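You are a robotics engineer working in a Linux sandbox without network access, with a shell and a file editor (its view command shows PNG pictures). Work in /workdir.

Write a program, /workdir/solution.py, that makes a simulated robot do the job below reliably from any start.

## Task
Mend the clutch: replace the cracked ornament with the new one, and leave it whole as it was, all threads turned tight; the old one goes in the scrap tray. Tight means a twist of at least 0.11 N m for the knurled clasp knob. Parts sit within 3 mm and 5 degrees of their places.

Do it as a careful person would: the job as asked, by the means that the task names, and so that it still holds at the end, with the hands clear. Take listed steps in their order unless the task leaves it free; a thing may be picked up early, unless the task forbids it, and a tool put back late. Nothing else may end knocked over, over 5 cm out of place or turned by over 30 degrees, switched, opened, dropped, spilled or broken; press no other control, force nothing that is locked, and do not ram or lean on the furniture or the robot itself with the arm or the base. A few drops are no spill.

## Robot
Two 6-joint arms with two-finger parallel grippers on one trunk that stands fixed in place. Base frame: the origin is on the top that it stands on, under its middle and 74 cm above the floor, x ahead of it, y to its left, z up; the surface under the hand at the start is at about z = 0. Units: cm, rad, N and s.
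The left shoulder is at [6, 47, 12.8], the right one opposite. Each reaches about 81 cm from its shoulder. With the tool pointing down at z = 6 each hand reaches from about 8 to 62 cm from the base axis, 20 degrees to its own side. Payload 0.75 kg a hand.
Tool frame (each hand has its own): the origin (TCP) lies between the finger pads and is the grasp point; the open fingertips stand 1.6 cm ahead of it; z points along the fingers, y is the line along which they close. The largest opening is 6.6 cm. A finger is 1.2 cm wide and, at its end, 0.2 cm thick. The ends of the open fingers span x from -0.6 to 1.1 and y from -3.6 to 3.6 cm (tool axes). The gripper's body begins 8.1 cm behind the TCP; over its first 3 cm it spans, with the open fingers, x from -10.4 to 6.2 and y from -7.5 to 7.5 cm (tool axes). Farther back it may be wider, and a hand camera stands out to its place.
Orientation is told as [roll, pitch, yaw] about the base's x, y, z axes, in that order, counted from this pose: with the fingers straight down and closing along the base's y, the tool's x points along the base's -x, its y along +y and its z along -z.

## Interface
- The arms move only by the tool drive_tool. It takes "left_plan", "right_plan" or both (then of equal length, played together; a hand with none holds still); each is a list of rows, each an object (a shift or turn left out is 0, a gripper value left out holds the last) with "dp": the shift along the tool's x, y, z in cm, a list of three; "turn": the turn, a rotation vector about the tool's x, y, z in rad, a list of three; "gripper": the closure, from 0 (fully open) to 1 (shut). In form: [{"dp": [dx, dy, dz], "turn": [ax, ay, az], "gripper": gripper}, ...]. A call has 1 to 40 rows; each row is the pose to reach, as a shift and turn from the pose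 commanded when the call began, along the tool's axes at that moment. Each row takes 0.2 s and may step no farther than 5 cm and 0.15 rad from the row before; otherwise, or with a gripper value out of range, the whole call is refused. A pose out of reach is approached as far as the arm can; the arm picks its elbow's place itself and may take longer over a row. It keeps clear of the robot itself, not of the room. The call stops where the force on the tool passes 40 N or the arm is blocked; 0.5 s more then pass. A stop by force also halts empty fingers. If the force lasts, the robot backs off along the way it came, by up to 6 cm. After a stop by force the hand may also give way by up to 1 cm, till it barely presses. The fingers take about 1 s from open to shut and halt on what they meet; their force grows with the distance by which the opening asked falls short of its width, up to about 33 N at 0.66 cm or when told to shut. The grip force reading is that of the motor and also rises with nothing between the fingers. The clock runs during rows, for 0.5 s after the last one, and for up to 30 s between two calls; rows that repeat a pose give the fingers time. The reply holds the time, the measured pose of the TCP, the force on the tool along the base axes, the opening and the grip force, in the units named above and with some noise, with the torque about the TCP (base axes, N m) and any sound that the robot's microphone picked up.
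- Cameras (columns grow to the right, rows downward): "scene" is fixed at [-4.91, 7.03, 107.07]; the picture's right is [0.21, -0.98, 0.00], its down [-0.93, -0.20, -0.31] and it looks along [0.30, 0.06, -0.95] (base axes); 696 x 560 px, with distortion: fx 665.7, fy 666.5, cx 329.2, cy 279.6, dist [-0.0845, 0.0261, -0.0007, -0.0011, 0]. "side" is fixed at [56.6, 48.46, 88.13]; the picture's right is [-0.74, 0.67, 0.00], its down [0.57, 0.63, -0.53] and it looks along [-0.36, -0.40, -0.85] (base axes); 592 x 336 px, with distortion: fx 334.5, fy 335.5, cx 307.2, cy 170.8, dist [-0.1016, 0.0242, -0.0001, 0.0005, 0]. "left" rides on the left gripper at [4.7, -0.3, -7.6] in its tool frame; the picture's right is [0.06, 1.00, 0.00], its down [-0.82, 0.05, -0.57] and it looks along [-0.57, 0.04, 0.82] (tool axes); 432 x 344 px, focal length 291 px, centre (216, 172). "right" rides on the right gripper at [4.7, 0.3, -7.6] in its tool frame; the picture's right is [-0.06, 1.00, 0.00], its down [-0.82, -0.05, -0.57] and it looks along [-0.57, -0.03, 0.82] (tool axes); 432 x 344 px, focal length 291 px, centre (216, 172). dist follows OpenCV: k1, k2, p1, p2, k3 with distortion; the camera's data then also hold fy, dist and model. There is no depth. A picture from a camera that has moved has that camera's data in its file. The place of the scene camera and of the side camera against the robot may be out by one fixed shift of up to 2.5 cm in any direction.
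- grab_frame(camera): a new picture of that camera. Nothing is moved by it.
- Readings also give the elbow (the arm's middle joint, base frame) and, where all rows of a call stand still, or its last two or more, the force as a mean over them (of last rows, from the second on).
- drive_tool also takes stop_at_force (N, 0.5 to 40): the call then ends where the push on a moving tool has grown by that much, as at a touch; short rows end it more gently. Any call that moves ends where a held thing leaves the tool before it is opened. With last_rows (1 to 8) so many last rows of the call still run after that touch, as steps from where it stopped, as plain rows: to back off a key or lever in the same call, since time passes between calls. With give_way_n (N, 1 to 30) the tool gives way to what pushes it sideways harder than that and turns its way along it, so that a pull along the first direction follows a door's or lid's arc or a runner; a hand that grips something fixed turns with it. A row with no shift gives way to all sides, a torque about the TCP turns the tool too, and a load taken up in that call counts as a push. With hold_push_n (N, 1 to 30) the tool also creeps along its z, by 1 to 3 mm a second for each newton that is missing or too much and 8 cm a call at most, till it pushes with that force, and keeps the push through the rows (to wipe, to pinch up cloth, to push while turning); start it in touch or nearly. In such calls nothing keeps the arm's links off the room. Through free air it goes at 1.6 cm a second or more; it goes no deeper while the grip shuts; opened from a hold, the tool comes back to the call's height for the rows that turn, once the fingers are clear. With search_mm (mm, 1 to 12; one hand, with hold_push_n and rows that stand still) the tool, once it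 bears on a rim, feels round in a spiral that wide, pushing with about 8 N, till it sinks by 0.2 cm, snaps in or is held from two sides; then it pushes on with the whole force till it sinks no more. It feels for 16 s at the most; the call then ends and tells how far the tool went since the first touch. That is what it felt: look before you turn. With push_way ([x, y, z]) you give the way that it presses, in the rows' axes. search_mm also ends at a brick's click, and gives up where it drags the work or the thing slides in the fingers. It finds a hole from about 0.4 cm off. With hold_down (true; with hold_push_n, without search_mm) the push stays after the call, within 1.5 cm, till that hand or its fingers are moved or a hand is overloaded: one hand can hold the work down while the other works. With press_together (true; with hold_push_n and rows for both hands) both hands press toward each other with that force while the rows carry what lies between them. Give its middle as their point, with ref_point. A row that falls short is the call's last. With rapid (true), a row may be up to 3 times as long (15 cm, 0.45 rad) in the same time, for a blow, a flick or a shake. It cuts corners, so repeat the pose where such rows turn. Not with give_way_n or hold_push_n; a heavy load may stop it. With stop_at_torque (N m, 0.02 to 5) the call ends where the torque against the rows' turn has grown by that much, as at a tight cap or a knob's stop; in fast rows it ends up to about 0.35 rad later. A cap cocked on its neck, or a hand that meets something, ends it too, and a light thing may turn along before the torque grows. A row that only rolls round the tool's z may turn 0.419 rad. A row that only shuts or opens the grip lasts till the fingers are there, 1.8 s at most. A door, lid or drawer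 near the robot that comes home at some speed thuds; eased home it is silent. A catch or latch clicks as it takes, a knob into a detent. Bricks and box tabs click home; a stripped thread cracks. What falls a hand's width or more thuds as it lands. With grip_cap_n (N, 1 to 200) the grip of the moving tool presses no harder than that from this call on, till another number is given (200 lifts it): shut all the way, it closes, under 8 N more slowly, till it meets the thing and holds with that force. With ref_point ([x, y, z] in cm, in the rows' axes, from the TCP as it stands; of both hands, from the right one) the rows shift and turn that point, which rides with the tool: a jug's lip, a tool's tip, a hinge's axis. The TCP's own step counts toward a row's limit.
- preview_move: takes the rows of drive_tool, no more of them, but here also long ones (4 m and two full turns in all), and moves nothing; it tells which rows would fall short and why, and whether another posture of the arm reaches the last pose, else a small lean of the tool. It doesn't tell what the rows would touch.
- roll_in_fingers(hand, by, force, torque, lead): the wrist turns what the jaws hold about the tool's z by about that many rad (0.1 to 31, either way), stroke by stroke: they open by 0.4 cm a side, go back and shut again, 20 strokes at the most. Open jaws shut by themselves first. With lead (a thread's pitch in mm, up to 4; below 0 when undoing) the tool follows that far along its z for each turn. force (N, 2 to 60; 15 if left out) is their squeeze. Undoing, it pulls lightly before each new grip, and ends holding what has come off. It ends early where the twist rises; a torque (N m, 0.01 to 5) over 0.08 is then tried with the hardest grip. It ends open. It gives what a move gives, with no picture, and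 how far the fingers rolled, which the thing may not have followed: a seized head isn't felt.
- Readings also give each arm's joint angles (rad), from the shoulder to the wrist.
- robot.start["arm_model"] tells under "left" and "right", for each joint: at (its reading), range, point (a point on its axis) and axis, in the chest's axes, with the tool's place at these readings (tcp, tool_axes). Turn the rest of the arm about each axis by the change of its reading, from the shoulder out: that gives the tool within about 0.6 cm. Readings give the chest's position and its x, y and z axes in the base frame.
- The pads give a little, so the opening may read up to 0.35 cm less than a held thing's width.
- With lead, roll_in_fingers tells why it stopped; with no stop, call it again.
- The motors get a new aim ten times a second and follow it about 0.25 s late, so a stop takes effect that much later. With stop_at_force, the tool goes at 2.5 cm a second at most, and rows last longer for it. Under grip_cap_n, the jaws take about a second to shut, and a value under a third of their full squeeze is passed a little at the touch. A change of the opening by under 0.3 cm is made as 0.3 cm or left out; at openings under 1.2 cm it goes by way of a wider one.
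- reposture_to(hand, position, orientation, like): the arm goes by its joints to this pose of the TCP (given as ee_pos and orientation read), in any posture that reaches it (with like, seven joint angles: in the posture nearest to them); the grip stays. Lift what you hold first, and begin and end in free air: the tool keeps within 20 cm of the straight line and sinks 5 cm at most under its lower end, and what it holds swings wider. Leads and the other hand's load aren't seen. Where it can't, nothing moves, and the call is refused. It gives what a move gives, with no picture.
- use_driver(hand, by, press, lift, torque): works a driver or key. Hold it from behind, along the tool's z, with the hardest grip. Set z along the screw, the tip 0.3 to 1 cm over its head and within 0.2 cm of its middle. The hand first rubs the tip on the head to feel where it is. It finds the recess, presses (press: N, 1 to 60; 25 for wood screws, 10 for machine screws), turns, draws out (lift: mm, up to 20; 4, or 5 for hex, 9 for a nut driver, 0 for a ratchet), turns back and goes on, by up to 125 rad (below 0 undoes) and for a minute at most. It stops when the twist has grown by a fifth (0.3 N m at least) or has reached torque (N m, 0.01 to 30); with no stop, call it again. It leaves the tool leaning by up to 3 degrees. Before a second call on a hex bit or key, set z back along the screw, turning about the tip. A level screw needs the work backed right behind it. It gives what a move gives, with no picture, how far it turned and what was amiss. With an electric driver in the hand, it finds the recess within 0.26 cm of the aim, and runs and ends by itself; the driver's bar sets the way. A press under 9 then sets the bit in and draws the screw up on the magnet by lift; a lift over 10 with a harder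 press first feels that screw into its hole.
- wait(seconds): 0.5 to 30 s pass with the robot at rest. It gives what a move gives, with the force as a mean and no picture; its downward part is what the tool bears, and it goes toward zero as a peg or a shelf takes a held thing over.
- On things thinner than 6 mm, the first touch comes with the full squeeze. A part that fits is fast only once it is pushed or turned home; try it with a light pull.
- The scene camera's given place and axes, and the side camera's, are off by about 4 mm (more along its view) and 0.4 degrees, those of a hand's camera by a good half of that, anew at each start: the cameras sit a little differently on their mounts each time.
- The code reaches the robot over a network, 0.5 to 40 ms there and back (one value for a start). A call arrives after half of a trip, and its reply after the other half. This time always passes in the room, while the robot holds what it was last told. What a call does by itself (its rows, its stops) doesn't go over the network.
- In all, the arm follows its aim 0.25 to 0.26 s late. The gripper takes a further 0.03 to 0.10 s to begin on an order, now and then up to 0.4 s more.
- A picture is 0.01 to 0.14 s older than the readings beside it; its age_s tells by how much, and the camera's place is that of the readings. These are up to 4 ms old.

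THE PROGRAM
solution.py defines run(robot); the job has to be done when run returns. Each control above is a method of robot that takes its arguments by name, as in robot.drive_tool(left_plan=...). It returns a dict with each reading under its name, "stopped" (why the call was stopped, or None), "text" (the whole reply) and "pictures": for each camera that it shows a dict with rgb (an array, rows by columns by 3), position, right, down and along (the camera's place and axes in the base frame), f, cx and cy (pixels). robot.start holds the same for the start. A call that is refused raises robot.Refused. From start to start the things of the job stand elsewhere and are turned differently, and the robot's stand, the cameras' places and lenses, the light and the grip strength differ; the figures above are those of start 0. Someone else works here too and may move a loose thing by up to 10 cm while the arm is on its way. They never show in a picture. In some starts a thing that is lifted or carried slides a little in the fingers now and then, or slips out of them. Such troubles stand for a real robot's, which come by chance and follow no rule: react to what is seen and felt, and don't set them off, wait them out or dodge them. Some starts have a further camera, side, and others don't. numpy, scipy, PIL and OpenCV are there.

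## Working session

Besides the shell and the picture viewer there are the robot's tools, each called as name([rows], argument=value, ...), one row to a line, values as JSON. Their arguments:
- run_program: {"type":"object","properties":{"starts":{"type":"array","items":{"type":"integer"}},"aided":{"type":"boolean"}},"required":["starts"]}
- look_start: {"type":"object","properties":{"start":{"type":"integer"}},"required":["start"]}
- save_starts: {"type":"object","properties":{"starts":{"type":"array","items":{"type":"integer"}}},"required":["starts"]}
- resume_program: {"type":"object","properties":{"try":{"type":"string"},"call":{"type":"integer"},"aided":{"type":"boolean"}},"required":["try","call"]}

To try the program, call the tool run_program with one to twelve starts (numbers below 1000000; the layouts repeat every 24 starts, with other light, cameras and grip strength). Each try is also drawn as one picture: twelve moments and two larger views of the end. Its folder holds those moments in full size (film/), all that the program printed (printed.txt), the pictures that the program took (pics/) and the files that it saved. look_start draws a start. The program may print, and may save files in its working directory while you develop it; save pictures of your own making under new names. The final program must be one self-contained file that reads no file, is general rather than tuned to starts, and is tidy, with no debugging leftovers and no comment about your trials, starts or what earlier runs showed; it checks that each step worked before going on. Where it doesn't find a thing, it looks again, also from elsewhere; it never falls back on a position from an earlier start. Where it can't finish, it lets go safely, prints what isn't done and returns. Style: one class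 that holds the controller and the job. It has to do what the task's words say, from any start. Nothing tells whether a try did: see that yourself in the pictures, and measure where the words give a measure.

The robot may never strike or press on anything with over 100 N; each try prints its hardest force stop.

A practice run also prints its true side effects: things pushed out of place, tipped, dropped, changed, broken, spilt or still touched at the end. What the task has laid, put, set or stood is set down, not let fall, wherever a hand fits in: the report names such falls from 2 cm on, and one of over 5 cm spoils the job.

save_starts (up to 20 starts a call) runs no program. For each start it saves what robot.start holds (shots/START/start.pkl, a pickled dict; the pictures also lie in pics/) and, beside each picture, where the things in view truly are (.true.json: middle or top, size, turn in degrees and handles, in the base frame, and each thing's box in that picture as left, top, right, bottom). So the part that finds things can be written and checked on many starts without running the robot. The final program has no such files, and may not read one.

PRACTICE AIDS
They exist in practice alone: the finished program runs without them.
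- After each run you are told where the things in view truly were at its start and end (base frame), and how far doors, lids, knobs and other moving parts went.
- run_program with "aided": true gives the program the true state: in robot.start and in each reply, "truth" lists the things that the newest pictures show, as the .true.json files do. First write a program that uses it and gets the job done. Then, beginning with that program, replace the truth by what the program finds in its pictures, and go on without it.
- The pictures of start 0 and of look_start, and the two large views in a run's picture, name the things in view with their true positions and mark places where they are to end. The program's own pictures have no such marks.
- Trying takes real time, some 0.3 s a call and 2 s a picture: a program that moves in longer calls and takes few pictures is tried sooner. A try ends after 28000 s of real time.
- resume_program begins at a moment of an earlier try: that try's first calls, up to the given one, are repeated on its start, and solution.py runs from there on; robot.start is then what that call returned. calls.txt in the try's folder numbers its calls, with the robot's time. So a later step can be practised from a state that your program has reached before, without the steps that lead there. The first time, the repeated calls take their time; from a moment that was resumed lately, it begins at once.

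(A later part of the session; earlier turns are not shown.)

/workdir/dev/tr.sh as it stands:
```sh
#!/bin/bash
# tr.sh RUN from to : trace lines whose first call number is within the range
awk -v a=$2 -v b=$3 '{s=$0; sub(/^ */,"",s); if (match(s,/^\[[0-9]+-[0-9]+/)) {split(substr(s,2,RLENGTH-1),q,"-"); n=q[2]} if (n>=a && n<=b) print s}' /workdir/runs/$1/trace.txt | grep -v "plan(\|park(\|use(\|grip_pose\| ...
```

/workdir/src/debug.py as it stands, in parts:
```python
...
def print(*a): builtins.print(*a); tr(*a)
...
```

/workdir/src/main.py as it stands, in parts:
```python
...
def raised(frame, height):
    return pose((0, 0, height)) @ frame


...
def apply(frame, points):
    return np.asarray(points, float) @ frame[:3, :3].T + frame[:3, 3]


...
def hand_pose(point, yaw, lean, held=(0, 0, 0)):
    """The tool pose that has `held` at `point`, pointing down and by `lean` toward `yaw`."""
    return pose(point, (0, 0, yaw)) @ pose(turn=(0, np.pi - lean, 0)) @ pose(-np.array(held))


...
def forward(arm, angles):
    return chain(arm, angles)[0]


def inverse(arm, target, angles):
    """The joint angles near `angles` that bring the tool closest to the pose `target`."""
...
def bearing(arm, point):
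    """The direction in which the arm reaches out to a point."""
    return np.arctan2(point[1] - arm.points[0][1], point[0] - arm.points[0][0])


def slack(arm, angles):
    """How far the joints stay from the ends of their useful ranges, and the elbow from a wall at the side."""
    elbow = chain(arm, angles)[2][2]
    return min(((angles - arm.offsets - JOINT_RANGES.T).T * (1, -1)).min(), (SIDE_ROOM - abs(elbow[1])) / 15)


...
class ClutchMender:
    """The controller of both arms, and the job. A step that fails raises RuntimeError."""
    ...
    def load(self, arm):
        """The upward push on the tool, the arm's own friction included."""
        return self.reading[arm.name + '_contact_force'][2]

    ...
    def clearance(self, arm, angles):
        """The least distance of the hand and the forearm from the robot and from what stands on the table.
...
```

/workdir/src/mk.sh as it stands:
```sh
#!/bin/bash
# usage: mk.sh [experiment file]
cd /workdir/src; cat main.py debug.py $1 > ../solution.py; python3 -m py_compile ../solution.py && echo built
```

View /tmp/m.png

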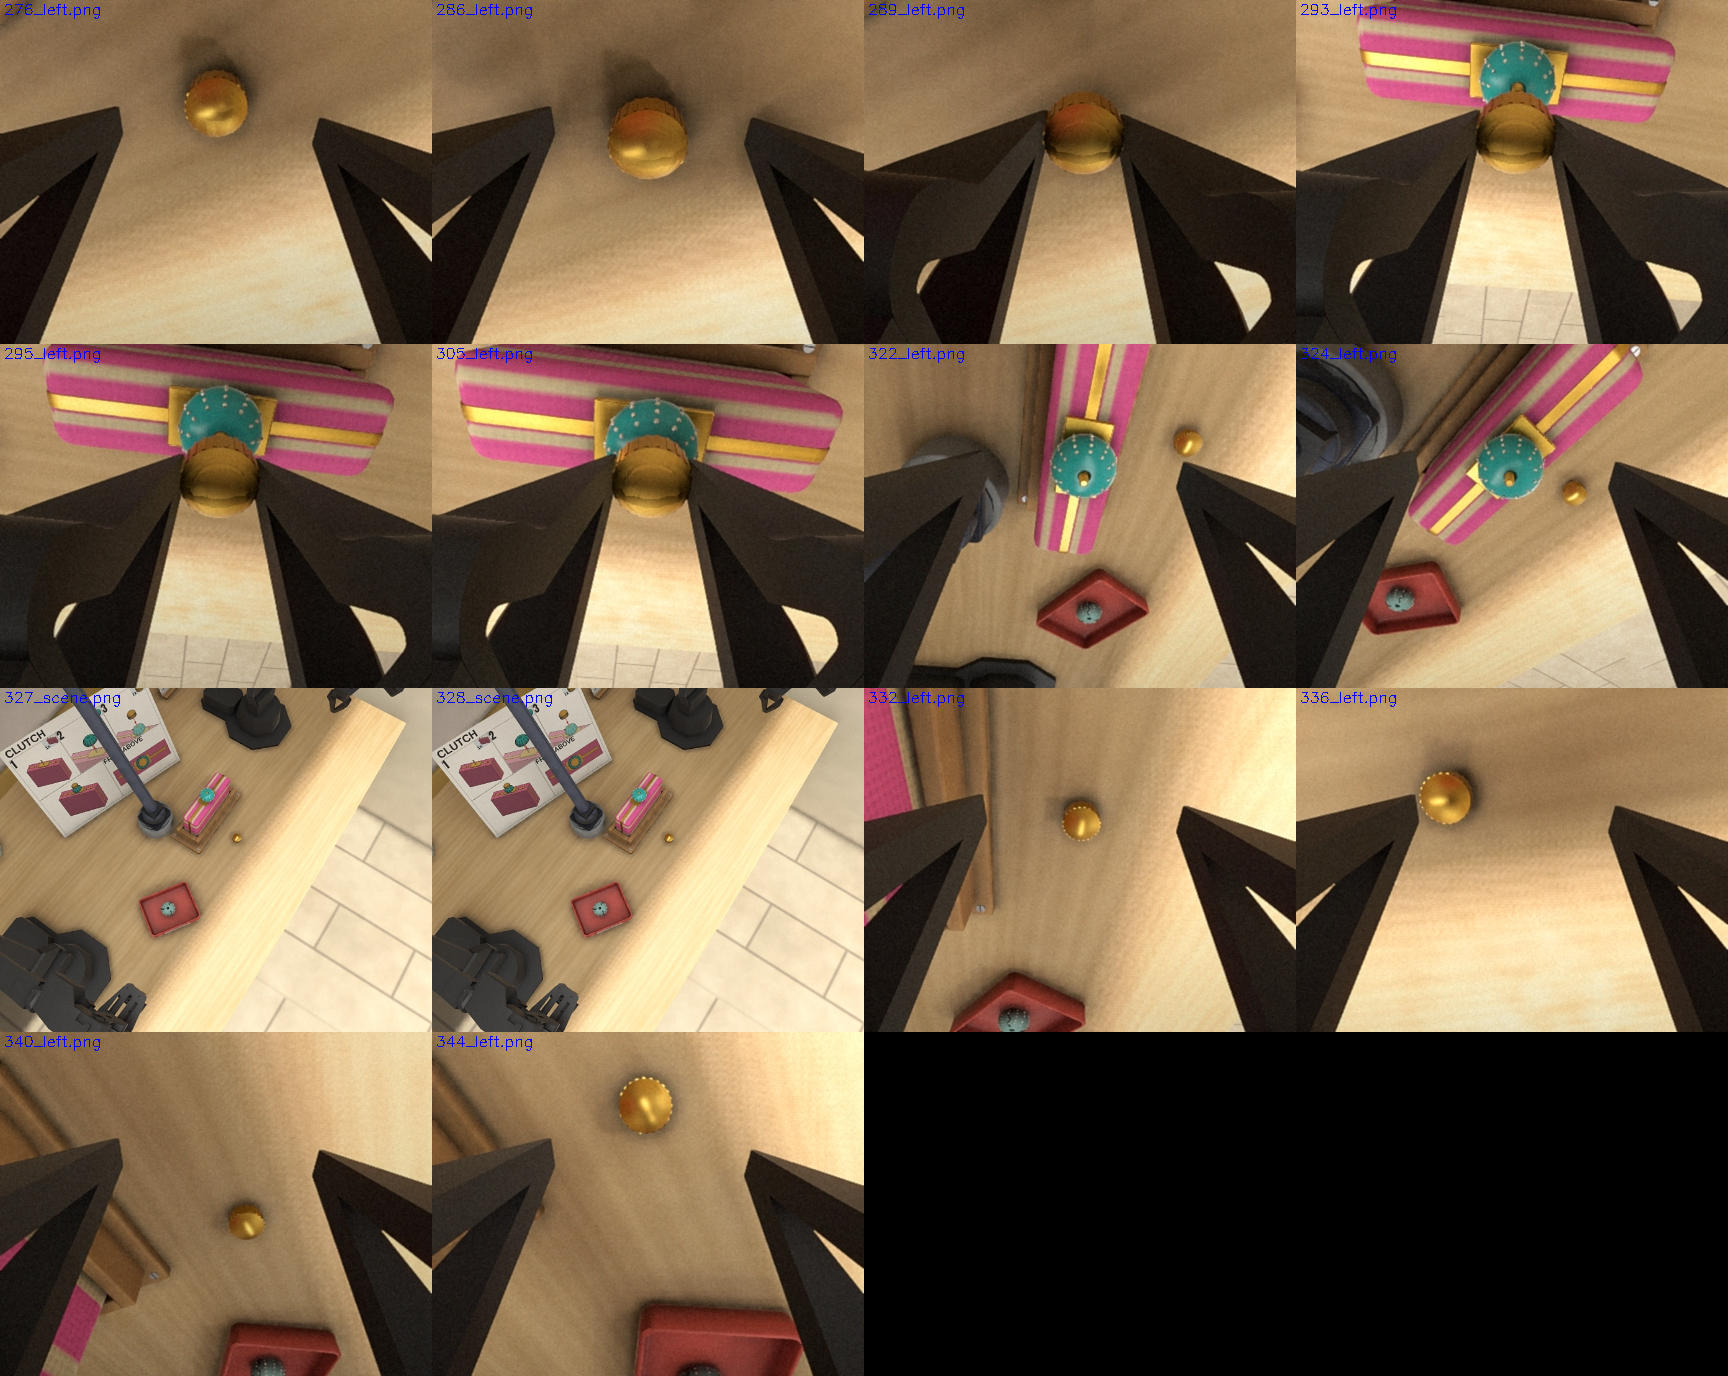

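```bash
cd /workdir; grep -n "40 N" runs/046_start148/trace.txt | cut -c1-200; cat dev/z4.py; grep -l "passed its limit" runs/0[2-5]*/printed.txt
```

```text
215:      !! 302 drive_tool stopped in row 1 (left hand): the force on the tool passed its limit at 40 N (the readings are from after the stop); the commanded pose is now the measured one []
220:Could not screw the knob on tight: the left arm was stopped: stopped in row 1 (left hand): the force on the tool passed its limit at 40 N (the readings are from after the stop); the commanded pose
import sys,pickle,warnings; warnings.simplefilter('ignore')
sys.path.insert(0,'/workdir/src')
from main import *
np.set_printoptions(precision=3,suppress=True,linewidth=200)
run,name,a,b=sys.argv[1],sys.argv[2],int(sys.argv[3]),int(sys.argv[4])
L=[e for e in pickle.load(open(f'/workdir/runs/{run}/log.pkl','rb')) if e[0]!='state']
job=ClutchMender(SimpleNamespace(start=L[0][2])); arm=next(x for x in job.arms if x.name==name)
for i in range(a,min(b+1,len(L))):
    n,k,r=L[i]
    if name+'_joint angles' not in r: print(i,n); continue
    job.reading=r; rows=k.get(name+'_plan',[])
    print(i,n[:5],len(rows),np.array(rows[-1].get('dp',[])) if rows else '',np.array(rows[-1].get('turn',[])) if rows else '','q',job.angles(arm),'pos',r[name+'_ee_pos'],'F',r[name+'_contact_force'],[x[:50] for x in r if ' ' in x and 'joint' not in x and 'chest' not in x], r['stopped'] or '')
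if len(sys.argv)>5: print(L[int(sys.argv[5])][2]['text'][:1500]); print(L[0][2]['arm_model'][name]['range'])
runs/027_start44/printed.txt
runs/028_start57/printed.txt
runs/034_start95/printed.txt
runs/046_start148/printed.txt
runs/047_start149/printed.txt
runs/050_start149/printed.txt
runs/054_start183/printed.txt
```

```bash
cd /workdir; python3 dev/z4.py 046_start148 left 288 304 | cut -c1-230; dev/tr.sh 046_start148 280 305 220
```

```text
288 grab_frame
289 drive 1 [-0.035  0.068  0.301] [-0.002  0.001 -0.001] q [ 1.164  0.358  1.253 -0.017  1.555  1.194] pos [24.35, 5.31, 17.62] F [0.8, -2.4, 1.4] [] 
290 drive 1 [-0.05   0.025  0.301] [-0.     0.    -0.001] q [ 1.164  0.36   1.258 -0.017  1.548  1.194] pos [24.4, 5.25, 17.47] F [0.5, -1.9, 2.6] [] 
291 drive 1 [-0.036  0.056  0.301] [-0.002  0.001 -0.001] q [ 1.161  0.36   1.262 -0.017  1.546  1.194] pos [24.49, 5.32, 17.31] F [0.5, -0.7, 1.6] [] 
292 drive 1 [ 0.074 -0.024  0.298] [-0.     0.     0.002] q [ 1.161  0.36   1.276 -0.017  1.536  1.194] pos [24.43, 5.45, 16.89] F [0.1, -1.7, 2.4] [] 
293 drive 1 [ 0.085 -0.111 -0.002] [ 0.003 -0.001  0.003] q [ 1.161  0.36   1.278 -0.017  1.534  1.194] pos [24.44, 5.43, 16.84] F [1.4, -0.5, 2.1] [] 
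294 drive 1 [ 0.084 -0.113 -0.002] [ 0.003 -0.001  0.003] q [ 1.161  0.361  1.285 -0.017  1.518  1.196] pos [24.51, 5.29, 16.56] F [1.3, -2.7, 0.7] [] 
295 grab_frame
296 drive 1 [ 0.124 -0.    -0.002] [-0.002  0.001  0.003] q [ 1.161  0.361  1.285 -0.017  1.518  1.196] pos [24.5, 5.29, 16.54] F [2.1, -2.8, 1.6] [] 
297 drive 1 [ 0.134  0.026 -0.002] [-0.003  0.001  0.003] q [ 1.162  0.361  1.285 -0.017  1.531  1.196] pos [24.38, 5.48, 16.54] F [-2.0, 5.7, -1.7] [] 
298 drive 1 [-0.006 -0.172 -0.002] [ 0.008 -0.003  0.001] q [ 1.164  0.361  1.285 -0.017  1.531  1.196] pos [24.29, 5.43, 16.55] F [-0.5, 2.5, -0.2] [] 
299 drive 1 [-0.109 -0.174 -0.   ] [ 0.009 -0.004 -0.001] q [ 1.164  0.361  1.285 -0.017  1.52   1.196] pos [24.37, 5.26, 16.52] F [-0.7, 3.8, -0.8] [] 
300 drive 1 [-0.05   0.034  0.181] [-0.001  0.    -0.001] q [ 1.164  0.361  1.285 -0.017  1.515  1.196] pos [24.4, 5.14, 16.52] F [-0.2, 0.7, 1.5] [] 
301 drive 1 [-0.02   0.109  0.181] [-0.004  0.002 -0.001] q [ 1.164  0.361  1.285 -0.017  1.513  1.196] pos [24.4, 5.15, 16.51] F [1.7, -3.5, 7.9] [] 
302 drive 1 [-0.008  0.139  0.18 ] [-0.006  0.002 -0.001] q [ 1.164  0.361  1.292 -0.016  1.515  1.196] pos [24.27, 5.31, 16.29] F [-2.9, 6.5, -2.1] ['stops so far', 'stopped in row 1 (left hand)'] stopped in row 1 (left hand): th
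303 drive 2 [-0.04   0.072 -3.827] [-0.     0.    -0.003] q [ 1.166  0.363  1.159 -0.016  1.648  1.196] pos [24.28, 5.2, 20.18] F [-3.0, 5.8, -2.6] ['stops so far'] 
304 drive 20 [11.578 -1.849 -0.059] [-0.013 -0.016  2.366] q [ 1.424  0.328  1.236 -0.028  1.611 -0.897] pos [13.09, 2.91, 19.61] F [1.0, -2.2, -3.2] ['stops so far'] 
[280-280 t323] grasp(left,knob,T[12.31  2.45  1.4 ]z[0. 0.]) TRUE [12.1, 2.6, 1.0] tilt 0 undone 44.4 tw -0.09 open 2.31 F [-1.1, 2.3, 2.3] M [-0.07, -0.1, -0.09]
[283-282 t324] watch_held(left,..) -> True hits 46 share 0.92 held T[-0.03 -0.01  0.86]z[-0.   0.1] TRUE [12.0, 3.3, 2.7] tilt 2
[259-282 t324] pick_up(left,knob,0) -> True
[259-282 t324] fetch(knob,[24.01  4.72 15.49],[left],[0]) -> {arm=left lean=0 yaws=[-2.33,0.03]}
[287-286 t332] watch_held(left,..) -> True hits 40 share 0.80 held T[ 0.02 -0.01  0.77]z[-0.  0.] rel [ 0.05 -0.11  7.32] tilt 0.8 TRUE [ 0.1 -0.2  7.2] tilt 0 yaw -64.0 cl [24.0, 5.1, 8.0] 0
[287-286 t332] watch_clutch(left,..,True) -> True hits 144 share 0.98 clutch T[23.98  4.77 12.5 ]z[0.2 0.1] rel [ 0.07 -0.15  7.3 ] tilt 0.6 TRUE [ 0.1 -0.2  7.2] tilt 0 yaw -64.0 cl [24.0, 5.1, 8.0] 0
[287-287 t333] settle(left,T[24.01  4.79 18.78]z[-0.1 -0.1]) miss [ 0.03 -0.1  -0.01] [ 0.27  0.01 -0.15]
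[289-288 t333] watch_held(left,..) -> True hits 47 share 0.92 held T[ 0.07 -0.02  0.7 ]z[0.1 0.1] rel [-0.   -0.11  5.56] tilt 0.4 TRUE [ 0.  -0.1  5.3] tilt 0 yaw -64.0 cl [24.0, 5.1, 8.0] 0
[289-288 t333] watch_clutch(left,..,False) -> True hits 120 share 0.96 clutch T[23.98  4.72 12.48]z[0.1 0.1] rel [-0.01 -0.07  5.51] tilt 0.3 TRUE [ 0.  -0.1  5.3] tilt 0 yaw -64.0 cl [24.0, 5.1, 8.0] 0
[289-294 t337] slide(left,[ 0.06 -0.02  1.7 ],T[23.98  4.72 12.48]z[0.1 0.1],3.05) -> True rel [ 0.13 -0.03  3.81] tilt 0.0 TRUE [0.2 0.  3.7] tilt 1 yaw -64.0 cl [24.0, 5.1, 8.0] 0
[296-295 t337] watch_held(left,..) -> True hits 49 share 0.98 held T[ 0.05 -0.02  0.71]z[0. 0.] rel [ 0.14 -0.04  3.8 ] tilt 0.1 TRUE [0.2 0.  3.7] tilt 1 yaw -64.0 cl [24.0, 5.1, 8.0] 0
[296-295 t337] watch_clutch(left,..,False) -> True hits 91 share 0.96 clutch T[24.01  4.7  12.43]z[0.1 0.1] rel [ 0.12 -0.01  3.82] tilt 0.1 TRUE [0.2 0.  3.7] tilt 1 yaw -64.0 cl [24.0, 5.1, 8.0] 0
[296-299 t341] centre(left,[ 0.05 -0.03  1.71],T[24.01  4.7  12.43]z[0.1 0.1],0.06) rel [-0.03 -0.03  3.82] tilt 0.2 TRUE [ 0.  -0.1  3.7] tilt 1 yaw -64.0 cl [24.0, 5.1, 8.0] 0
!! 302 drive_tool stopped in row 1 (left hand): the force on the tool passed its limit at 40 N (the readings are from after the stop); the commanded pose is now the measured one []
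[300-302 t343] slide(left,[ 0.05 -0.03  1.71],T[24.01  4.7  12.43]z[0.1 0.1],2.20,0.10,0.18) -> RAISED rel [-0.07  0.01  3.61] tilt 0.3 TRUE [0.  0.  3.5] tilt 1 yaw -72.0 cl [24.0, 5.1, 8.0] 0
[283-302 t343] offer(left,0.03,0) -> RAISED
[283-302 t343] start_thread(left,0.03) -> RAISED
[259-302 t343] put_knob_on(False) -> RAISED
Could not screw the knob on tight: the left arm was stopped: stopped in row 1 (left hand): the force on the tool passed its limit at 40 N (the readings are from after the stop); the commanded pose is now the measured one
[303-302 t343] free_spot(knob,[left,-0.00],[left,0],7) -> [12.3   2.6   1.07]
```

run_program(starts=[190,191,192,193,194,195,196,197,198,199,200,201])

```text
start 190: the program ran to its end; ended at 458 s after 378 calls; force stops 0; side effects: none; picture: runs/055_start190/film.png
truly, at the start (base frame, cm): ornament middle [35.2, -7.8, 1.0], turned 77.0 degrees; knurled clasp knob middle [24.0, -5.0, 15.1], turned -90.0 degrees; cracked ornament middle [24.0, -5.0, 13.1], turned -90.0 degrees; scrap tray top [30.8, 27.5, 0.4], turned -92.0 degrees; box clutch middle [24.0, -5.0, 8.0], turned -90.0 degrees; scrap tray middle [30.8, 27.5, 1.3], turned -92.0 degrees; leaflet middle [57.5, 5.8, 13.3], turned -78.0 degrees
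truly, at the end (base frame, cm): ornament middle [24.0, -5.0, 13.1], turned 16.0 degrees; knurled clasp knob middle [24.0, -5.1, 15.1], turned -73.0 degrees; cracked ornament middle [31.9, 26.3, 1.4], turned -126.0 degrees; scrap tray top [30.8, 27.5, 0.4], turned -92.0 degrees; scrap tray middle [30.8, 27.5, 1.3], turned -92.0 degrees; repair ticket middle [60.4, -38.0, 3.1], turned -90.0 degrees; box clutch middle [24.0, -5.1, 8.0], turned -91.0 degrees
The clutch is mended.

start 191: the program ran to its end; ended at 108 s after 82 calls; force stops 0; side effects: none; picture: runs/055_start191/film.png
truly, at the start (base frame, cm): ornament middle [40.5, -1.1, 1.0], turned -132.0 degrees; knurled clasp knob middle [29.0, 0.0, 15.1], turned -90.0 degrees; cracked ornament middle [29.0, 0.0, 13.1], turned -90.0 degrees; scrap tray top [31.4, 30.8, 0.4], turned -72.0 degrees; box clutch middle [29.0, 0.0, 8.0], turned -90.0 degrees; scrap tray middle [31.4, 30.8, 1.3], turned -72.0 degrees; leaflet middle [65.1, 11.2, 13.3], turned -100.0 degrees
truly, at the end (base frame, cm): ornament middle [40.5, -1.1, 1.0], turned -132.0 degrees; knurled clasp knob middle [29.0, 0.0, 15.1], turned -90.0 degrees; cracked ornament middle [29.0, 0.0, 13.1], turned -90.0 degrees; scrap tray top [31.4, 30.8, 0.4], turned -72.0 degrees; scrap tray middle [31.4, 30.8, 1.3], turned -72.0 degrees
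Could not take the knob off: the left hand has no room for the knob there.
Could not take the knob off: the left hand has no room for the knob there.
Could not take the knob off: the left hand has no room for the knob there.
Could not take the knob off: the left hand has no room for the knob there.
Could not take the knob off: the left hand has no room for the knob there.
Could not take the knob off: the left hand has no room for the knob there.
Could not take the knob off: the left hand has no room for the knob there.
Could not take the knob off: the left hand has no room for the knob there.
Could not take the knob off: the left hand has no room for the knob there.
Could not take the knob off: the left hand has no room for the knob there.
Not done: take the knob off; put the cracked ornament in the tray; fit the new ornament; screw the knob on tight.

start 192: the program ran to its end; ended at 619 s after 525 calls; force stops 0; side effects: none; picture: runs/055_start192/film.png
truly, at the start (base frame, cm): ornament middle [36.8, -8.2, 1.0], turned -28.0 degrees; knurled clasp knob middle [19.0, 10.0, 15.1], turned -90.0 degrees; cracked ornament middle [19.0, 10.0, 13.1], turned -90.0 degrees; scrap tray top [30.2, 29.9, 0.4], turned -72.0 degrees; scrap tray middle [30.2, 29.9, 1.3], turned -72.0 degrees; box clutch middle [19.0, 10.0, 8.0], turned -90.0 degrees; leaflet middle [61.6, 14.7, 13.3], turned -95.0 degrees
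truly, at the end (base frame, cm): ornament middle [18.9, 10.2, 13.1], turned 28.0 degrees; knurled clasp knob middle [19.0, 10.1, 15.1], turned 172.0 degrees; cracked ornament middle [30.4, 29.3, 1.4], turned -107.0 degrees; scrap tray top [30.2, 29.9, 0.4], turned -72.0 degrees; scrap tray middle [30.2, 29.9, 1.3], turned -72.0 degrees; box clutch middle [19.0, 10.1, 8.0], turned -90.0 degrees; repair ticket middle [55.4, -23.0, 3.1], turned -90.0 degrees
Could not screw the knob on tight: the fingers did not get hold of the knob.
Could not screw the knob on tight: the knob slipped out of the fingers.
Could not screw the knob on tight: the knob slipped out of the fingers.
The clutch is mended.

start 193: the program ran to its end; ended at 529 s after 424 calls; force stops 0; side effects: none; picture: runs/055_start193/film.png
truly, at the start (base frame, cm): ornament middle [25.2, -13.5, 1.0], turned -37.0 degrees; knurled clasp knob middle [14.0, 5.0, 15.1], turned -90.0 degrees; cracked ornament middle [14.0, 5.0, 13.1], turned -90.0 degrees; scrap tray top [22.6, 26.1, 0.4], turned -96.0 degrees; leaflet middle [47.4, 16.1, 13.3], turned -76.0 degrees; box clutch middle [14.0, 5.0, 8.0], turned -90.0 degrees; scrap tray middle [22.6, 26.1, 1.3], turned -96.0 degrees; repair ticket middle [50.4, -28.0, 3.1], turned -90.0 degrees
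truly, at the end (base frame, cm): ornament middle [14.1, 5.1, 13.1], turned -91.0 degrees; knurled clasp knob middle [14.0, 5.0, 15.1], turned 98.0 degrees; cracked ornament middle [22.4, 26.0, 1.4], turned -149.0 degrees; scrap tray top [22.6, 26.1, 0.4], turned -96.0 degrees; scrap tray middle [22.6, 26.1, 1.3], turned -96.0 degrees; repair ticket middle [50.4, -28.0, 3.1], turned -90.0 degrees; leaflet middle [47.4, 16.1, 13.3], turned -76.0 degrees; ribbon reel middle [60.8, 50.0, 1.3], turned -40.0 degrees; thread spool middle [62.0, 61.0, 2.8], turned -90.0 degrees
Could not fit the new ornament: the right arm does not reach that far.
The clutch is mended.

start 194: the program ran to its end; ended at 447 s after 378 calls; force stops 0; side effects: none; picture: runs/055_start194/film.png
truly, at the start (base frame, cm): ornament middle [40.6, -8.0, 1.0], turned 121.0 degrees; knurled clasp knob middle [29.0, 0.0, 15.1], turned -90.0 degrees; cracked ornament middle [29.0, 0.0, 13.1], turned -90.0 degrees; scrap tray top [28.4, 34.4, 0.4], turned -128.0 degrees; box clutch middle [29.0, 0.0, 8.0], turned -90.0 degrees; scrap tray middle [28.4, 34.4, 1.3], turned -128.0 degrees; leaflet middle [60.1, -3.4, 13.3], turned -75.0 degrees
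truly, at the end (base frame, cm): ornament middle [29.0, -0.2, 13.1], turned -90.0 degrees; knurled clasp knob middle [29.0, -0.1, 15.1], turned -66.0 degrees; cracked ornament middle [28.7, 33.1, 1.4], turned -126.0 degrees; scrap tray top [28.4, 34.4, 0.4], turned -128.0 degrees; scrap tray middle [28.4, 34.4, 1.3], turned -128.0 degrees
The clutch is mended.

start 195: the program ran to its end; ended at 487 s after 383 calls; force stops 0; side effects: none; picture: runs/055_start195/film.png
truly, at the start (base frame, cm): ornament middle [38.7, 0.3, 1.0], turned -6.0 degrees; knurled clasp knob middle [29.0, 5.0, 15.1], turned -90.0 degrees; cracked ornament middle [29.0, 5.0, 13.1], turned -90.0 degrees; scrap tray top [22.2, 28.2, 0.4], turned -68.0 degrees; box clutch middle [29.0, 5.0, 8.0], turned -90.0 degrees; scrap tray middle [22.2, 28.2, 1.3], turned -68.0 degrees; leaflet middle [61.2, 11.6, 13.3], turned -98.0 degrees
truly, at the end (base frame, cm): ornament middle [28.9, 5.1, 13.1], turned -1.0 degrees; knurled clasp knob middle [29.0, 5.1, 15.1], turned -62.0 degrees; cracked ornament middle [22.7, 27.9, 1.4], turned -113.0 degrees; scrap tray top [22.2, 28.2, 0.4], turned -68.0 degrees; scrap tray middle [22.2, 28.2, 1.3], turned -68.0 degrees
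Could not screw the knob on tight: the knob slipped out of the fingers.
The clutch is mended.

start 196: the program ran to its end; ended at 550 s after 428 calls; force stops 0; side effects: none; picture: runs/055_start196/film.png
truly, at the start (base frame, cm): ornament middle [43.3, -4.9, 1.0], turned -160.0 degrees; knurled clasp knob middle [24.0, 5.0, 15.1], turned -90.0 degrees; cracked ornament middle [24.0, 5.0, 13.1], turned -90.0 degrees; scrap tray top [35.0, 27.1, 0.4], turned -70.0 degrees; box clutch middle [24.0, 5.0, 8.0], turned -90.0 degrees; scrap tray middle [35.0, 27.1, 1.3], turned -70.0 degrees; leaflet middle [64.4, 10.0, 13.3], turned -95.0 degrees
truly, at the end (base frame, cm): ornament middle [23.9, 5.1, 13.1], turned -1.0 degrees; knurled clasp knob middle [24.0, 5.0, 15.1], turned -154.0 degrees; cracked ornament middle [34.9, 27.0, 1.4], turned -112.0 degrees; scrap tray top [35.0, 27.1, 0.4], turned -70.0 degrees; scrap tray middle [35.0, 27.1, 1.3], turned -70.0 degrees
Could not fit the new ornament: the right arm does not reach that far.
The clutch is mended.

start 197: the program ran to its end; ended at 489 s after 402 calls; force stops 0; side effects: none; picture: runs/055_start197/film.png
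truly, at the start (base frame, cm): ornament middle [27.6, -13.5, 1.0], turned -17.0 degrees; knurled clasp knob middle [24.0, 5.0, 15.1], turned -90.0 degrees; cracked ornament middle [24.0, 5.0, 13.1], turned -90.0 degrees; scrap tray top [23.8, 33.3, 0.4], turned -110.0 degrees; scrap tray middle [23.8, 33.3, 1.3], turned -110.0 degrees; box clutch middle [24.0, 5.0, 8.0], turned -90.0 degrees; leaflet middle [63.5, 8.8, 13.3], turned -97.0 degrees
truly, at the end (base frame, cm): ornament middle [24.0, 5.0, 13.1], turned -60.0 degrees; knurled clasp knob middle [24.0, 5.0, 15.1], turned -77.0 degrees; cracked ornament middle [24.4, 32.8, 1.4], turned -130.0 degrees; scrap tray top [23.8, 33.3, 0.4], turned -110.0 degrees; scrap tray middle [23.8, 33.3, 1.3], turned -110.0 degrees
The clutch is mended.

start 198: the program ran to its end; ended at 485 s after 383 calls; force stops 0; side effects: none; picture: runs/055_start198/film.png
truly, at the start (base frame, cm): ornament middle [16.6, -20.5, 1.0], turned 36.0 degrees; knurled clasp knob middle [24.0, 0.0, 15.1], turned -90.0 degrees; cracked ornament middle [24.0, 0.0, 13.1], turned -90.0 degrees; scrap tray top [17.6, 25.8, 0.4], turned -79.0 degrees; box clutch middle [24.0, 0.0, 8.0], turned -90.0 degrees; scrap tray middle [17.6, 25.8, 1.3], turned -79.0 degrees; leaflet middle [67.1, 0.7, 13.3], turned -93.0 degrees
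truly, at the end (base frame, cm): ornament middle [24.0, 0.1, 13.1], turned -39.0 degrees; knurled clasp knob middle [24.0, 0.1, 15.1], turned -82.0 degrees; cracked ornament middle [18.1, 25.7, 1.4], turned -116.0 degrees; scrap tray top [17.6, 25.8, 0.4], turned -79.0 degrees; scrap tray middle [17.6, 25.8, 1.3], turned -79.0 degrees; repair ticket middle [60.4, -33.0, 3.1], turned -90.0 degrees
The clutch is mended.

start 199: the program ran to its end; ended at 447 s after 359 calls; force stops 0; side effects: none; picture: runs/055_start199/film.png
truly, at the start (base frame, cm): ornament middle [27.1, 11.7, 1.0], turned -75.0 degrees; knurled clasp knob middle [11.0, 10.0, 15.1], turned 90.0 degrees; cracked ornament middle [11.0, 10.0, 13.1], turned 90.0 degrees; scrap tray top [19.7, -13.3, 0.4], turned 90.0 degrees; box clutch middle [11.0, 10.0, 8.0], turned 90.0 degrees
truly, at the end (base frame, cm): ornament middle [11.0, 10.0, 13.1], turned -1.0 degrees; knurled clasp knob middle [11.0, 10.0, 15.1], turned -93.0 degrees; cracked ornament middle [19.7, -13.8, 1.4], turned 9.0 degrees; scrap tray top [19.7, -13.3, 0.4], turned 90.0 degrees; scrap tray middle [19.7, -13.3, 1.3], turned 90.0 degrees; box clutch middle [11.0, 10.0, 8.0], turned 90.0 degrees
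The clutch is mended.

start 200: the program ran to its end; ended at 616 s after 494 calls; force stops 0; side effects: none; picture: runs/055_start200/film.png
truly, at the start (base frame, cm): ornament middle [20.5, -18.1, 1.0], turned 101.0 degrees; knurled clasp knob middle [29.0, -5.0, 15.1], turned -90.0 degrees; cracked ornament middle [29.0, -5.0, 13.1], turned -90.0 degrees; scrap tray top [40.9, 22.8, 0.4], turned -60.0 degrees; box clutch middle [29.0, -5.0, 8.0], turned -90.0 degrees; scrap tray middle [40.9, 22.8, 1.3], turned -60.0 degrees; leaflet middle [70.6, -9.5, 13.3], turned -87.0 degrees
truly, at the end (base frame, cm): ornament middle [29.0, -5.0, 13.1], turned 88.0 degrees; knurled clasp knob middle [29.0, -5.0, 15.1], turned -36.0 degrees; cracked ornament middle [41.3, 22.6, 1.4], turned -110.0 degrees; scrap tray top [40.6, 22.9, 0.4], turned -60.0 degrees; scrap tray middle [40.6, 22.9, 1.3], turned -60.0 degrees
Could not screw the knob on tight: the knob slipped out of the fingers.
Could not screw the knob on tight: the knob slipped out of the fingers.
The clutch is mended.

start 201: the program ran to its end; ended at 464 s after 378 calls; force stops 0; side effects: none; picture: runs/055_start201/film.png
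truly, at the start (base frame, cm): ornament middle [18.8, -4.8, 1.0], turned 50.0 degrees; knurled clasp knob middle [29.0, 0.0, 15.1], turned -90.0 degrees; cracked ornament middle [29.0, 0.0, 13.1], turned -90.0 degrees; scrap tray top [38.7, 32.8, 0.4], turned -83.0 degrees; box clutch middle [29.0, 0.0, 8.0], turned -90.0 degrees; scrap tray middle [38.7, 32.8, 1.3], turned -83.0 degrees; leaflet middle [68.6, 12.5, 13.3], turned -86.0 degrees
truly, at the end (base frame, cm): ornament middle [28.9, -0.1, 13.1], turned -119.0 degrees; knurled clasp knob middle [28.9, -0.1, 15.1], turned -144.0 degrees; cracked ornament middle [39.3, 32.0, 1.4], turned -126.0 degrees; scrap tray top [38.7, 32.8, 0.4], turned -83.0 degrees; scrap tray middle [38.7, 32.8, 1.3], turned -83.0 degrees
The clutch is mended.
```

View /workdir/runs/055_start191/film.png

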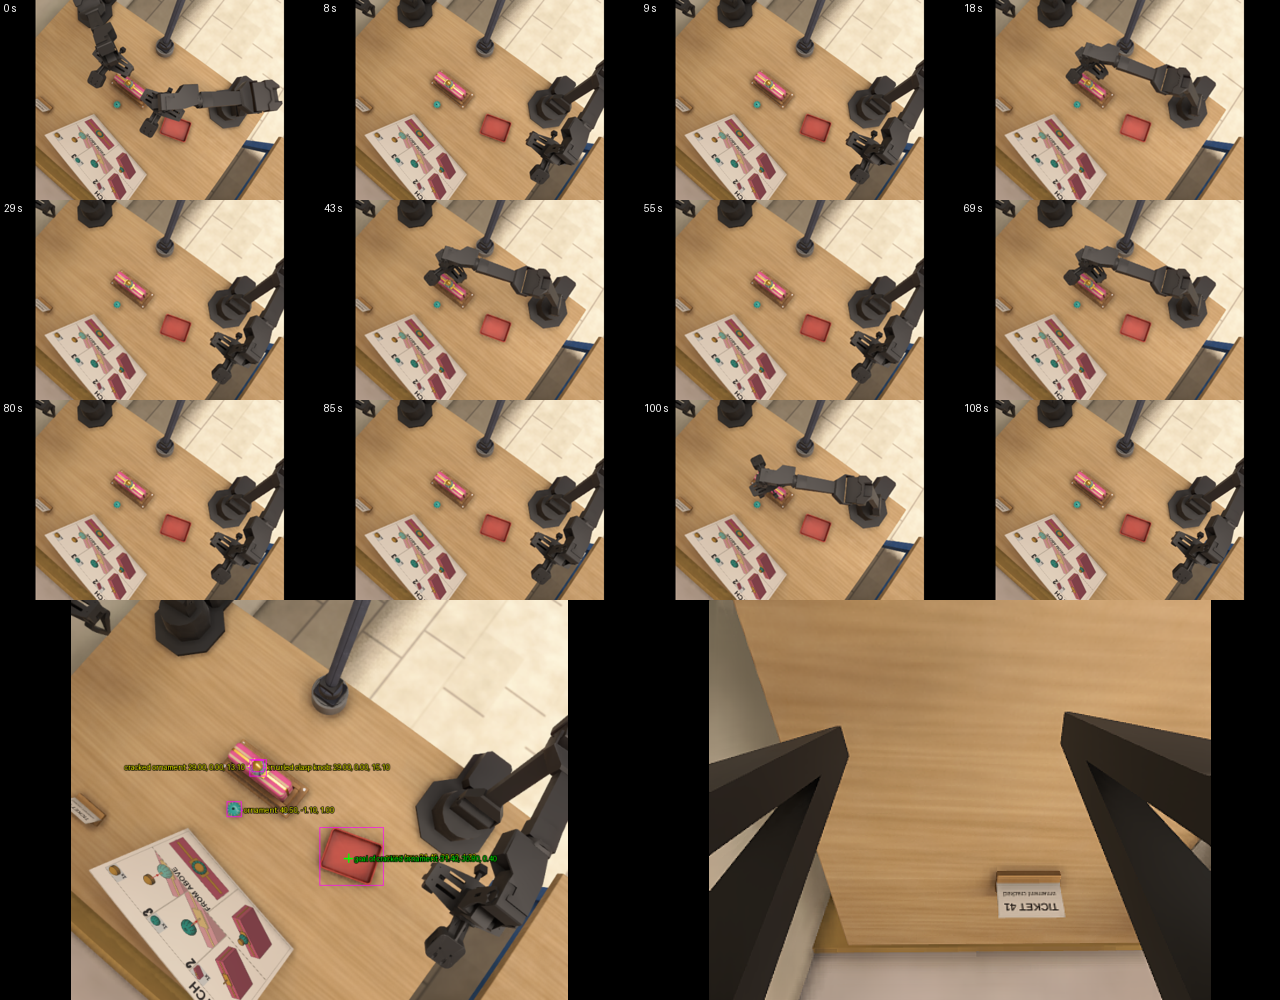

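```bash
cd /workdir; src/mk.sh; cat dev/g2.py; cat dev/f2.py
```

```text
built
import sys,pickle,warnings; warnings.simplefilter('ignore')
sys.path.insert(0,'/workdir/src')
from main import *
job=ClutchMender.__new__(ClutchMender); vars(job).update(pickle.load(open(f'/workdir/runs/{sys.argv[1]}/job.pkl','rb')))
job.travel=lambda arm,t: job.aloft(arm,posture(arm,t))
part=getattr(job,sys.argv[2]); p=part.place if len(sys.argv)<4 else np.array(eval(sys.argv[3]),float); part.place=p
print(p)
for arm in job.arms:
    for lean in LEANS+(0.75,-0.5): print(arm.name,lean,np.round(job.choose_yaw(arm,p,lean,part.grip,4.5),2),end='; ')
    print()
    for d,steep in ((20,False),(14,True)):
        try: job.face(arm,p,d,0,steep); print('look ok')
        except RuntimeError as e: print(e)
"""dry run of the plans and looks of earlier tries with the current planner"""
import sys,pickle,glob,re,warnings,time; warnings.simplefilter('ignore')
sys.path.insert(0,'/workdir/src')
from main import *
from multiprocessing import Pool
np.set_printoptions(precision=1,suppress=True,linewidth=170)
def work(d):
    L=[e for e in pickle.load(open(d+'/log.pkl','rb')) if e[0]!='state']
    job=ClutchMender(SimpleNamespace(start=L[0][2])); old=pickle.load(open(d+'/job.pkl','rb'))
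    job.clutch,job.tray,job.table=old['clutch'],old['tray'],old['table']
    if job.table.from_paper.min()>=0: job.table.from_paper=job.table.from_paper-depth(job.table,np.uint8(job.table.from_paper==0))
    new=np.array(next(t['centre'] for e in L for t in e[2].get('truth',[]) if t['name']=='ornament'))
    Q={a.name:job.angles(a) for a in job.arms}; job.angles=lambda a:Q[a.name]; worst=dict(elbow=0,gap=9)
    def move(a,goal,step=3):
        for q in line(a,Q[a.name],goal,2):
            worst['elbow']=max(worst['elbow'],abs(chain(a,q)[2][2][1])); g=job.clearance(a,q)
            if g<worst['gap']: worst.update(gap=round(g,1),at=cur[0])
        Q[a.name]=goal
    job.move=move; bad=[]; cur=['']; info=[]
    def attempt(name,f):
        cur[0]=name
        try: return f()
        except (RuntimeError,AttributeError) as e: bad.append(f'{name}: {e}')
    arm=job.nearest(job.clutch[:3,3]); c=job.clutch[:3,3]; tray=job.tray[:3,3]+(0,0,1)
    for turn,dist in ((0,24),(1,19),(-1,19)): attempt('cal',lambda:job.face(arm,c,dist,turn))
    attempt('knob',lambda:job.travel(arm,job.grip_pose(arm,job.knob,c+(0,0,3),0)))
    attempt('free',lambda:job.travel(arm,raised(job.grip_pose(arm,job.knob,job.free_spot(job.knob,(arm,0),(arm,0),7),0),3)))
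    attempt('park',lambda:job.park(arm))
    p=job.plan(job.old,[c+(0,0,1),tray],job.arms); info.append(p and (p.arm.name,p.lean)); p=p or job.plan(job.old,[tray],job.arms)
    attempt('old',lambda:job.travel(p.arm,job.grip_pose(p.arm,job.old,c+(0,0,1),p.lean)))
    attempt('tray',lambda:job.travel(p.arm,raised(job.grip_pose(p.arm,job.old,tray,p.lean),3.5)))
    attempt('traylook',lambda:job.face(p.arm,tray,22)); attempt('park',lambda:job.park(p.arm))
    job.new.place=new; p=job.plan(job.new,[new,c+(0,0,1)],job.arms); info.append(p and (p.arm.name,p.lean)); p=p or job.plan(job.new,[new],job.arms)
    attempt('spot',lambda:job.face(p.arm,new,20)); attempt('spot2',lambda:job.face(p.arm,new,14,0,True))
    attempt('new',lambda:job.travel(p.arm,raised(job.grip_pose(p.arm,job.new,new,p.lean),3)))
    attempt('stud',lambda:job.travel(p.arm,raised(job.grip_pose(p.arm,job.new,c+(0,0,1),p.lean),5))); attempt('park',lambda:job.park(p.arm))
    if len(sys.argv)>1:
        for pt in product((8,22,38),(-27,-9,9,27),[1]): attempt(f'look{pt[:2]}',lambda:job.face(job.nearest(np.array(pt)),np.array(pt),30))
    return f"{int(re.findall(r'(\d+)$',d)[0])%24:2} tray {tray[:2]} new {new[:2]} {info} elbow {worst['elbow']:.1f} gap {worst['gap']} {worst.get('at')} {bad}"
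if __name__=='__main__':
    ds={int(re.findall(r'(\d+)$',d)[0])%24:d for d in sorted(glob.glob('/workdir/runs/02[5-9]_*')+glob.glob('/workdir/runs/031_*')) if glob.glob(d+'/job.pkl')}
    with Pool(2) as p:
        for r in p.imap(work,[ds[k] for k in sorted(ds)]): print(r,flush=True)
```

run_program(starts=[191], aided=true)

```text
start 191: the program ran to its end; ended at 108 s after 82 calls; force stops 0; side effects: none; picture: runs/056_start191/film.png
truly, at the start (base frame, cm): ornament middle [40.5, -1.1, 1.0], turned -132.0 degrees; knurled clasp knob middle [29.0, 0.0, 15.1], turned -90.0 degrees; cracked ornament middle [29.0, 0.0, 13.1], turned -90.0 degrees; scrap tray top [31.4, 30.8, 0.4], turned -72.0 degrees; box clutch middle [29.0, 0.0, 8.0], turned -90.0 degrees; scrap tray middle [31.4, 30.8, 1.3], turned -72.0 degrees; leaflet middle [65.1, 11.2, 13.3], turned -100.0 degrees
truly, at the end (base frame, cm): ornament middle [40.5, -1.1, 1.0], turned -132.0 degrees; knurled clasp knob middle [29.0, 0.0, 15.1], turned -90.0 degrees; cracked ornament middle [29.0, 0.0, 13.1], turned -90.0 degrees; scrap tray top [31.4, 30.8, 0.4], turned -72.0 degrees; scrap tray middle [31.4, 30.8, 1.3], turned -72.0 degrees
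Could not take the knob off: the left hand has no room for the knob there.
Could not take the knob off: the left hand has no room for the knob there.
Could not take the knob off: the left hand has no room for the knob there.
Could not take the knob off: the left hand has no room for the knob there.
Could not take the knob off: the left hand has no room for the knob there.
Could not take the knob off: the left hand has no room for the knob there.
Could not take the knob off: the left hand has no room for the knob there.
Could not take the knob off: the left hand has no room for the knob there.
Could not take the knob off: the left hand has no room for the knob there.
Could not take the knob off: the left hand has no room for the knob there.
Not done: take the knob off; put the cracked ornament in the tray; fit the new ornament; screw the knob on tight.
real 85 cpu 15 sim 108.1
```

```bash
cd /workdir; head -30 runs/056_start191/trace.txt | cut -c1-200; cat > dev/k1.py <<'E'
import sys,pickle,warnings; warnings.simplefilter('ignore')
sys.path.insert(0,'/workdir/src')
from main import *
np.set_printoptions(precision=2,suppress=True,linewidth=170)
job=ClutchMender.__new__(ClutchMender); vars(job).update(pickle.load(open(f'/workdir/runs/{sys.argv[1]}/job.pkl','rb')))
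p=apply(job.clutch,(0,0,3)); print(p)
for arm in job.arms:
    print(arm.name,arm.points[0],arm.offsets,arm.floor,norm((p-arm.points[0])[:2]))
    for rise in (0,3,4.5,5.5):
        t=raised(hand_pose(p,bearing(arm,p),0,job.knob.grip),rise)
        w=-bearing(arm,p); q=inverse(arm,t,np.array([w,0.2,1.4,0,1.5,0.]))
        print(rise,q,slack(arm,q).round(2),abs(forward(arm,q)-t).max().round(3),round(job.clearance(arm,q),2))
print(pickle.load(open(f'/workdir/runs/{sys.argv[1]}/log.pkl','rb'))[0][2]['arm_model']['left'])
E
python3 dev/k1.py 056_start191
```

```text
        [1-1 t3] travel(left,T[28.   45.12 28.  ]z[ 0. -0.]) -> None
        [2-3 t8] travel(right,T[ 28.   -45.12  28.  ]z[0. 0.]) -> None
      [1-3 t8] park(left,right) -> None
    [1-4 t8] map_table() -> None
      [5-4 t8] park(left,right) -> None
    [5-5 t8] search(clutch,11.58,None,..) -> T[27.4   1.65 12.1 ]z[0. 0.]
        [6-5 t8] park(left,right) -> None
      [6-6 t8] search(tray,2.50,None,..) -> T[29.95 31.8   0.4 ]z[0. 0.]
    [6-6 t8] find_tray() -> None
      [7-6 t8] park(right) -> None
        [8-8 t10] fit_fingers(left,..) -> {miss=.. hits=67 share=0.99}
          [9-9 t14] travel(left,T[23.68  8.23 24.89]z[ 0. -0.]) -> None
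        [9-9 t14] face(left,[27.4   1.65 12.1 ],24,0) -> None
        [10-11 t14] first_sight(left,..) -> True hits 170 share 0.98 clutch T[27.31 -1.73 12.14]z[-0. -0.] sd [0.45 0.77 0.38]
          [12-12 t18] travel(left,T[22.37 -0.86 20.61]z[ 0. -0.]) -> None
        [12-12 t18] face(left,[27.31 -1.73 12.14],19,1.00) -> None
        [13-13 t18] watch_clutch(left) -> True hits 138 share 0.86 clutch T[27.39 -1.54 12.11]z[-0.  0.] sd [0.32 0.42 0.36]
          [14-14 t23] travel(left,T[29.34  3.05 20.58]z[-0. -0.]) -> None
        [14-14 t23] face(left,[27.39 -1.54 12.11],19,-1.00) -> None
        [15-15 t23] watch_clutch(left) -> True hits 112 share 0.90 clutch T[27.17 -1.33 12.19]z[0.1 0. ] sd [0.29 0.41 0.35]
      [7-15 t23] calibrate(left) -> None dq [ 0.81 -0.13  0.08  4.19  0.31  6.38] floor 0.09
    [7-15 t23] use(left) -> None
  [1-15 t23] survey(False) -> None
      [16-15 t23] park(right) -> None
    [16-15 t23] use(left) -> None
        [17-16 t24] plan(knob,[[27.17 -1.33 15.19]],[left],[0]) -> None
      [17-16 t24] grip_pose(left,knob,[27.17 -1.33 15.19],0) -> RAISED
    [16-16 t24] reach_stud(left,knob,0,0.00) -> RAISED
  [16-16 t24] take_knob_off(False) -> RAISED
Could not take the knob off: the left hand has no room for the knob there.
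[27.48 -1.04 15.24]
left [ 6.  47.  -4.8] [ 0.01 -0.01  0.01  0.06  0.    0.12] 0.14091039125853655 52.627057845721374
0 [ 1.15  0.65  0.82  0.    1.67 -0.  ] 0.36 0.0 3.24
3 [ 1.15  0.68  0.67 -0.    1.8  -0.  ] 0.21 0.0 6.24
4.5 [ 1.15  0.71  0.56 -0.    1.87 -0.  ] 0.1 0.0 7.74
5.5 [ 1.15  0.75  0.46 -0.    1.94 -0.  ] -0.0 0.0 8.74
right [  6.  -47.   -4.8] [0. 0. 0. 0. 0. 0.] 0.0 50.726801733132255
0 [-1.13  0.55  0.99  0.    1.6   0.  ] 0.54 0.0 3.25
3 [-1.13  0.57  0.87  0.    1.71  0.  ] 0.42 0.0 6.25
4.5 [-1.13  0.58  0.79  0.    1.77  0.  ] 0.34 0.0 7.75
5.5 [-1.13  0.59  0.74  0.    1.81  0.  ] 0.29 0.0 8.75
{'at': [0.86376, 0.06109, 0.00017, 1.31057, 0.00087, 1.79018, 0.85975], 'range': [[-3.05433, 3.05433], [-1.81514, 1.22173], [0.0, 0.0], [0.03491, 3.10669], [-3.05433, 3.05433], [-1.8326, 2.19911], [-3.05433, 3.05433]], 'point': [[6.0, 47.0, -4.8], [6.0, 47.0, 0.0], [6.0, 47.0, 0.0], [11.05, 41.09, 29.58], [23.78, 26.19, 33.54], [30.15, 18.73, 35.52], [30.01, 18.89, 25.05]], 'axis': [[0.0, 0.0, -1.0], [0.7603, 0.6496, 0.0], [0.0, 0.0, 0.0], [0.7603, 0.6496, 0.0], [-0.6367, 0.7452, -0.1979], [0.7604, 0.6495, -0.0009], [0.0138, -0.0148, 0.9998]], 'slides': [False, False, False, False, False, False, False], 'tcp': [29.88, 19.03, 15.55], 'tool_axes': [[-0.9999, 0.0034, 0.0131], [0.0036, 0.9999, 0.0148], [-0.013, 0.0148, -0.9998]]}
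```

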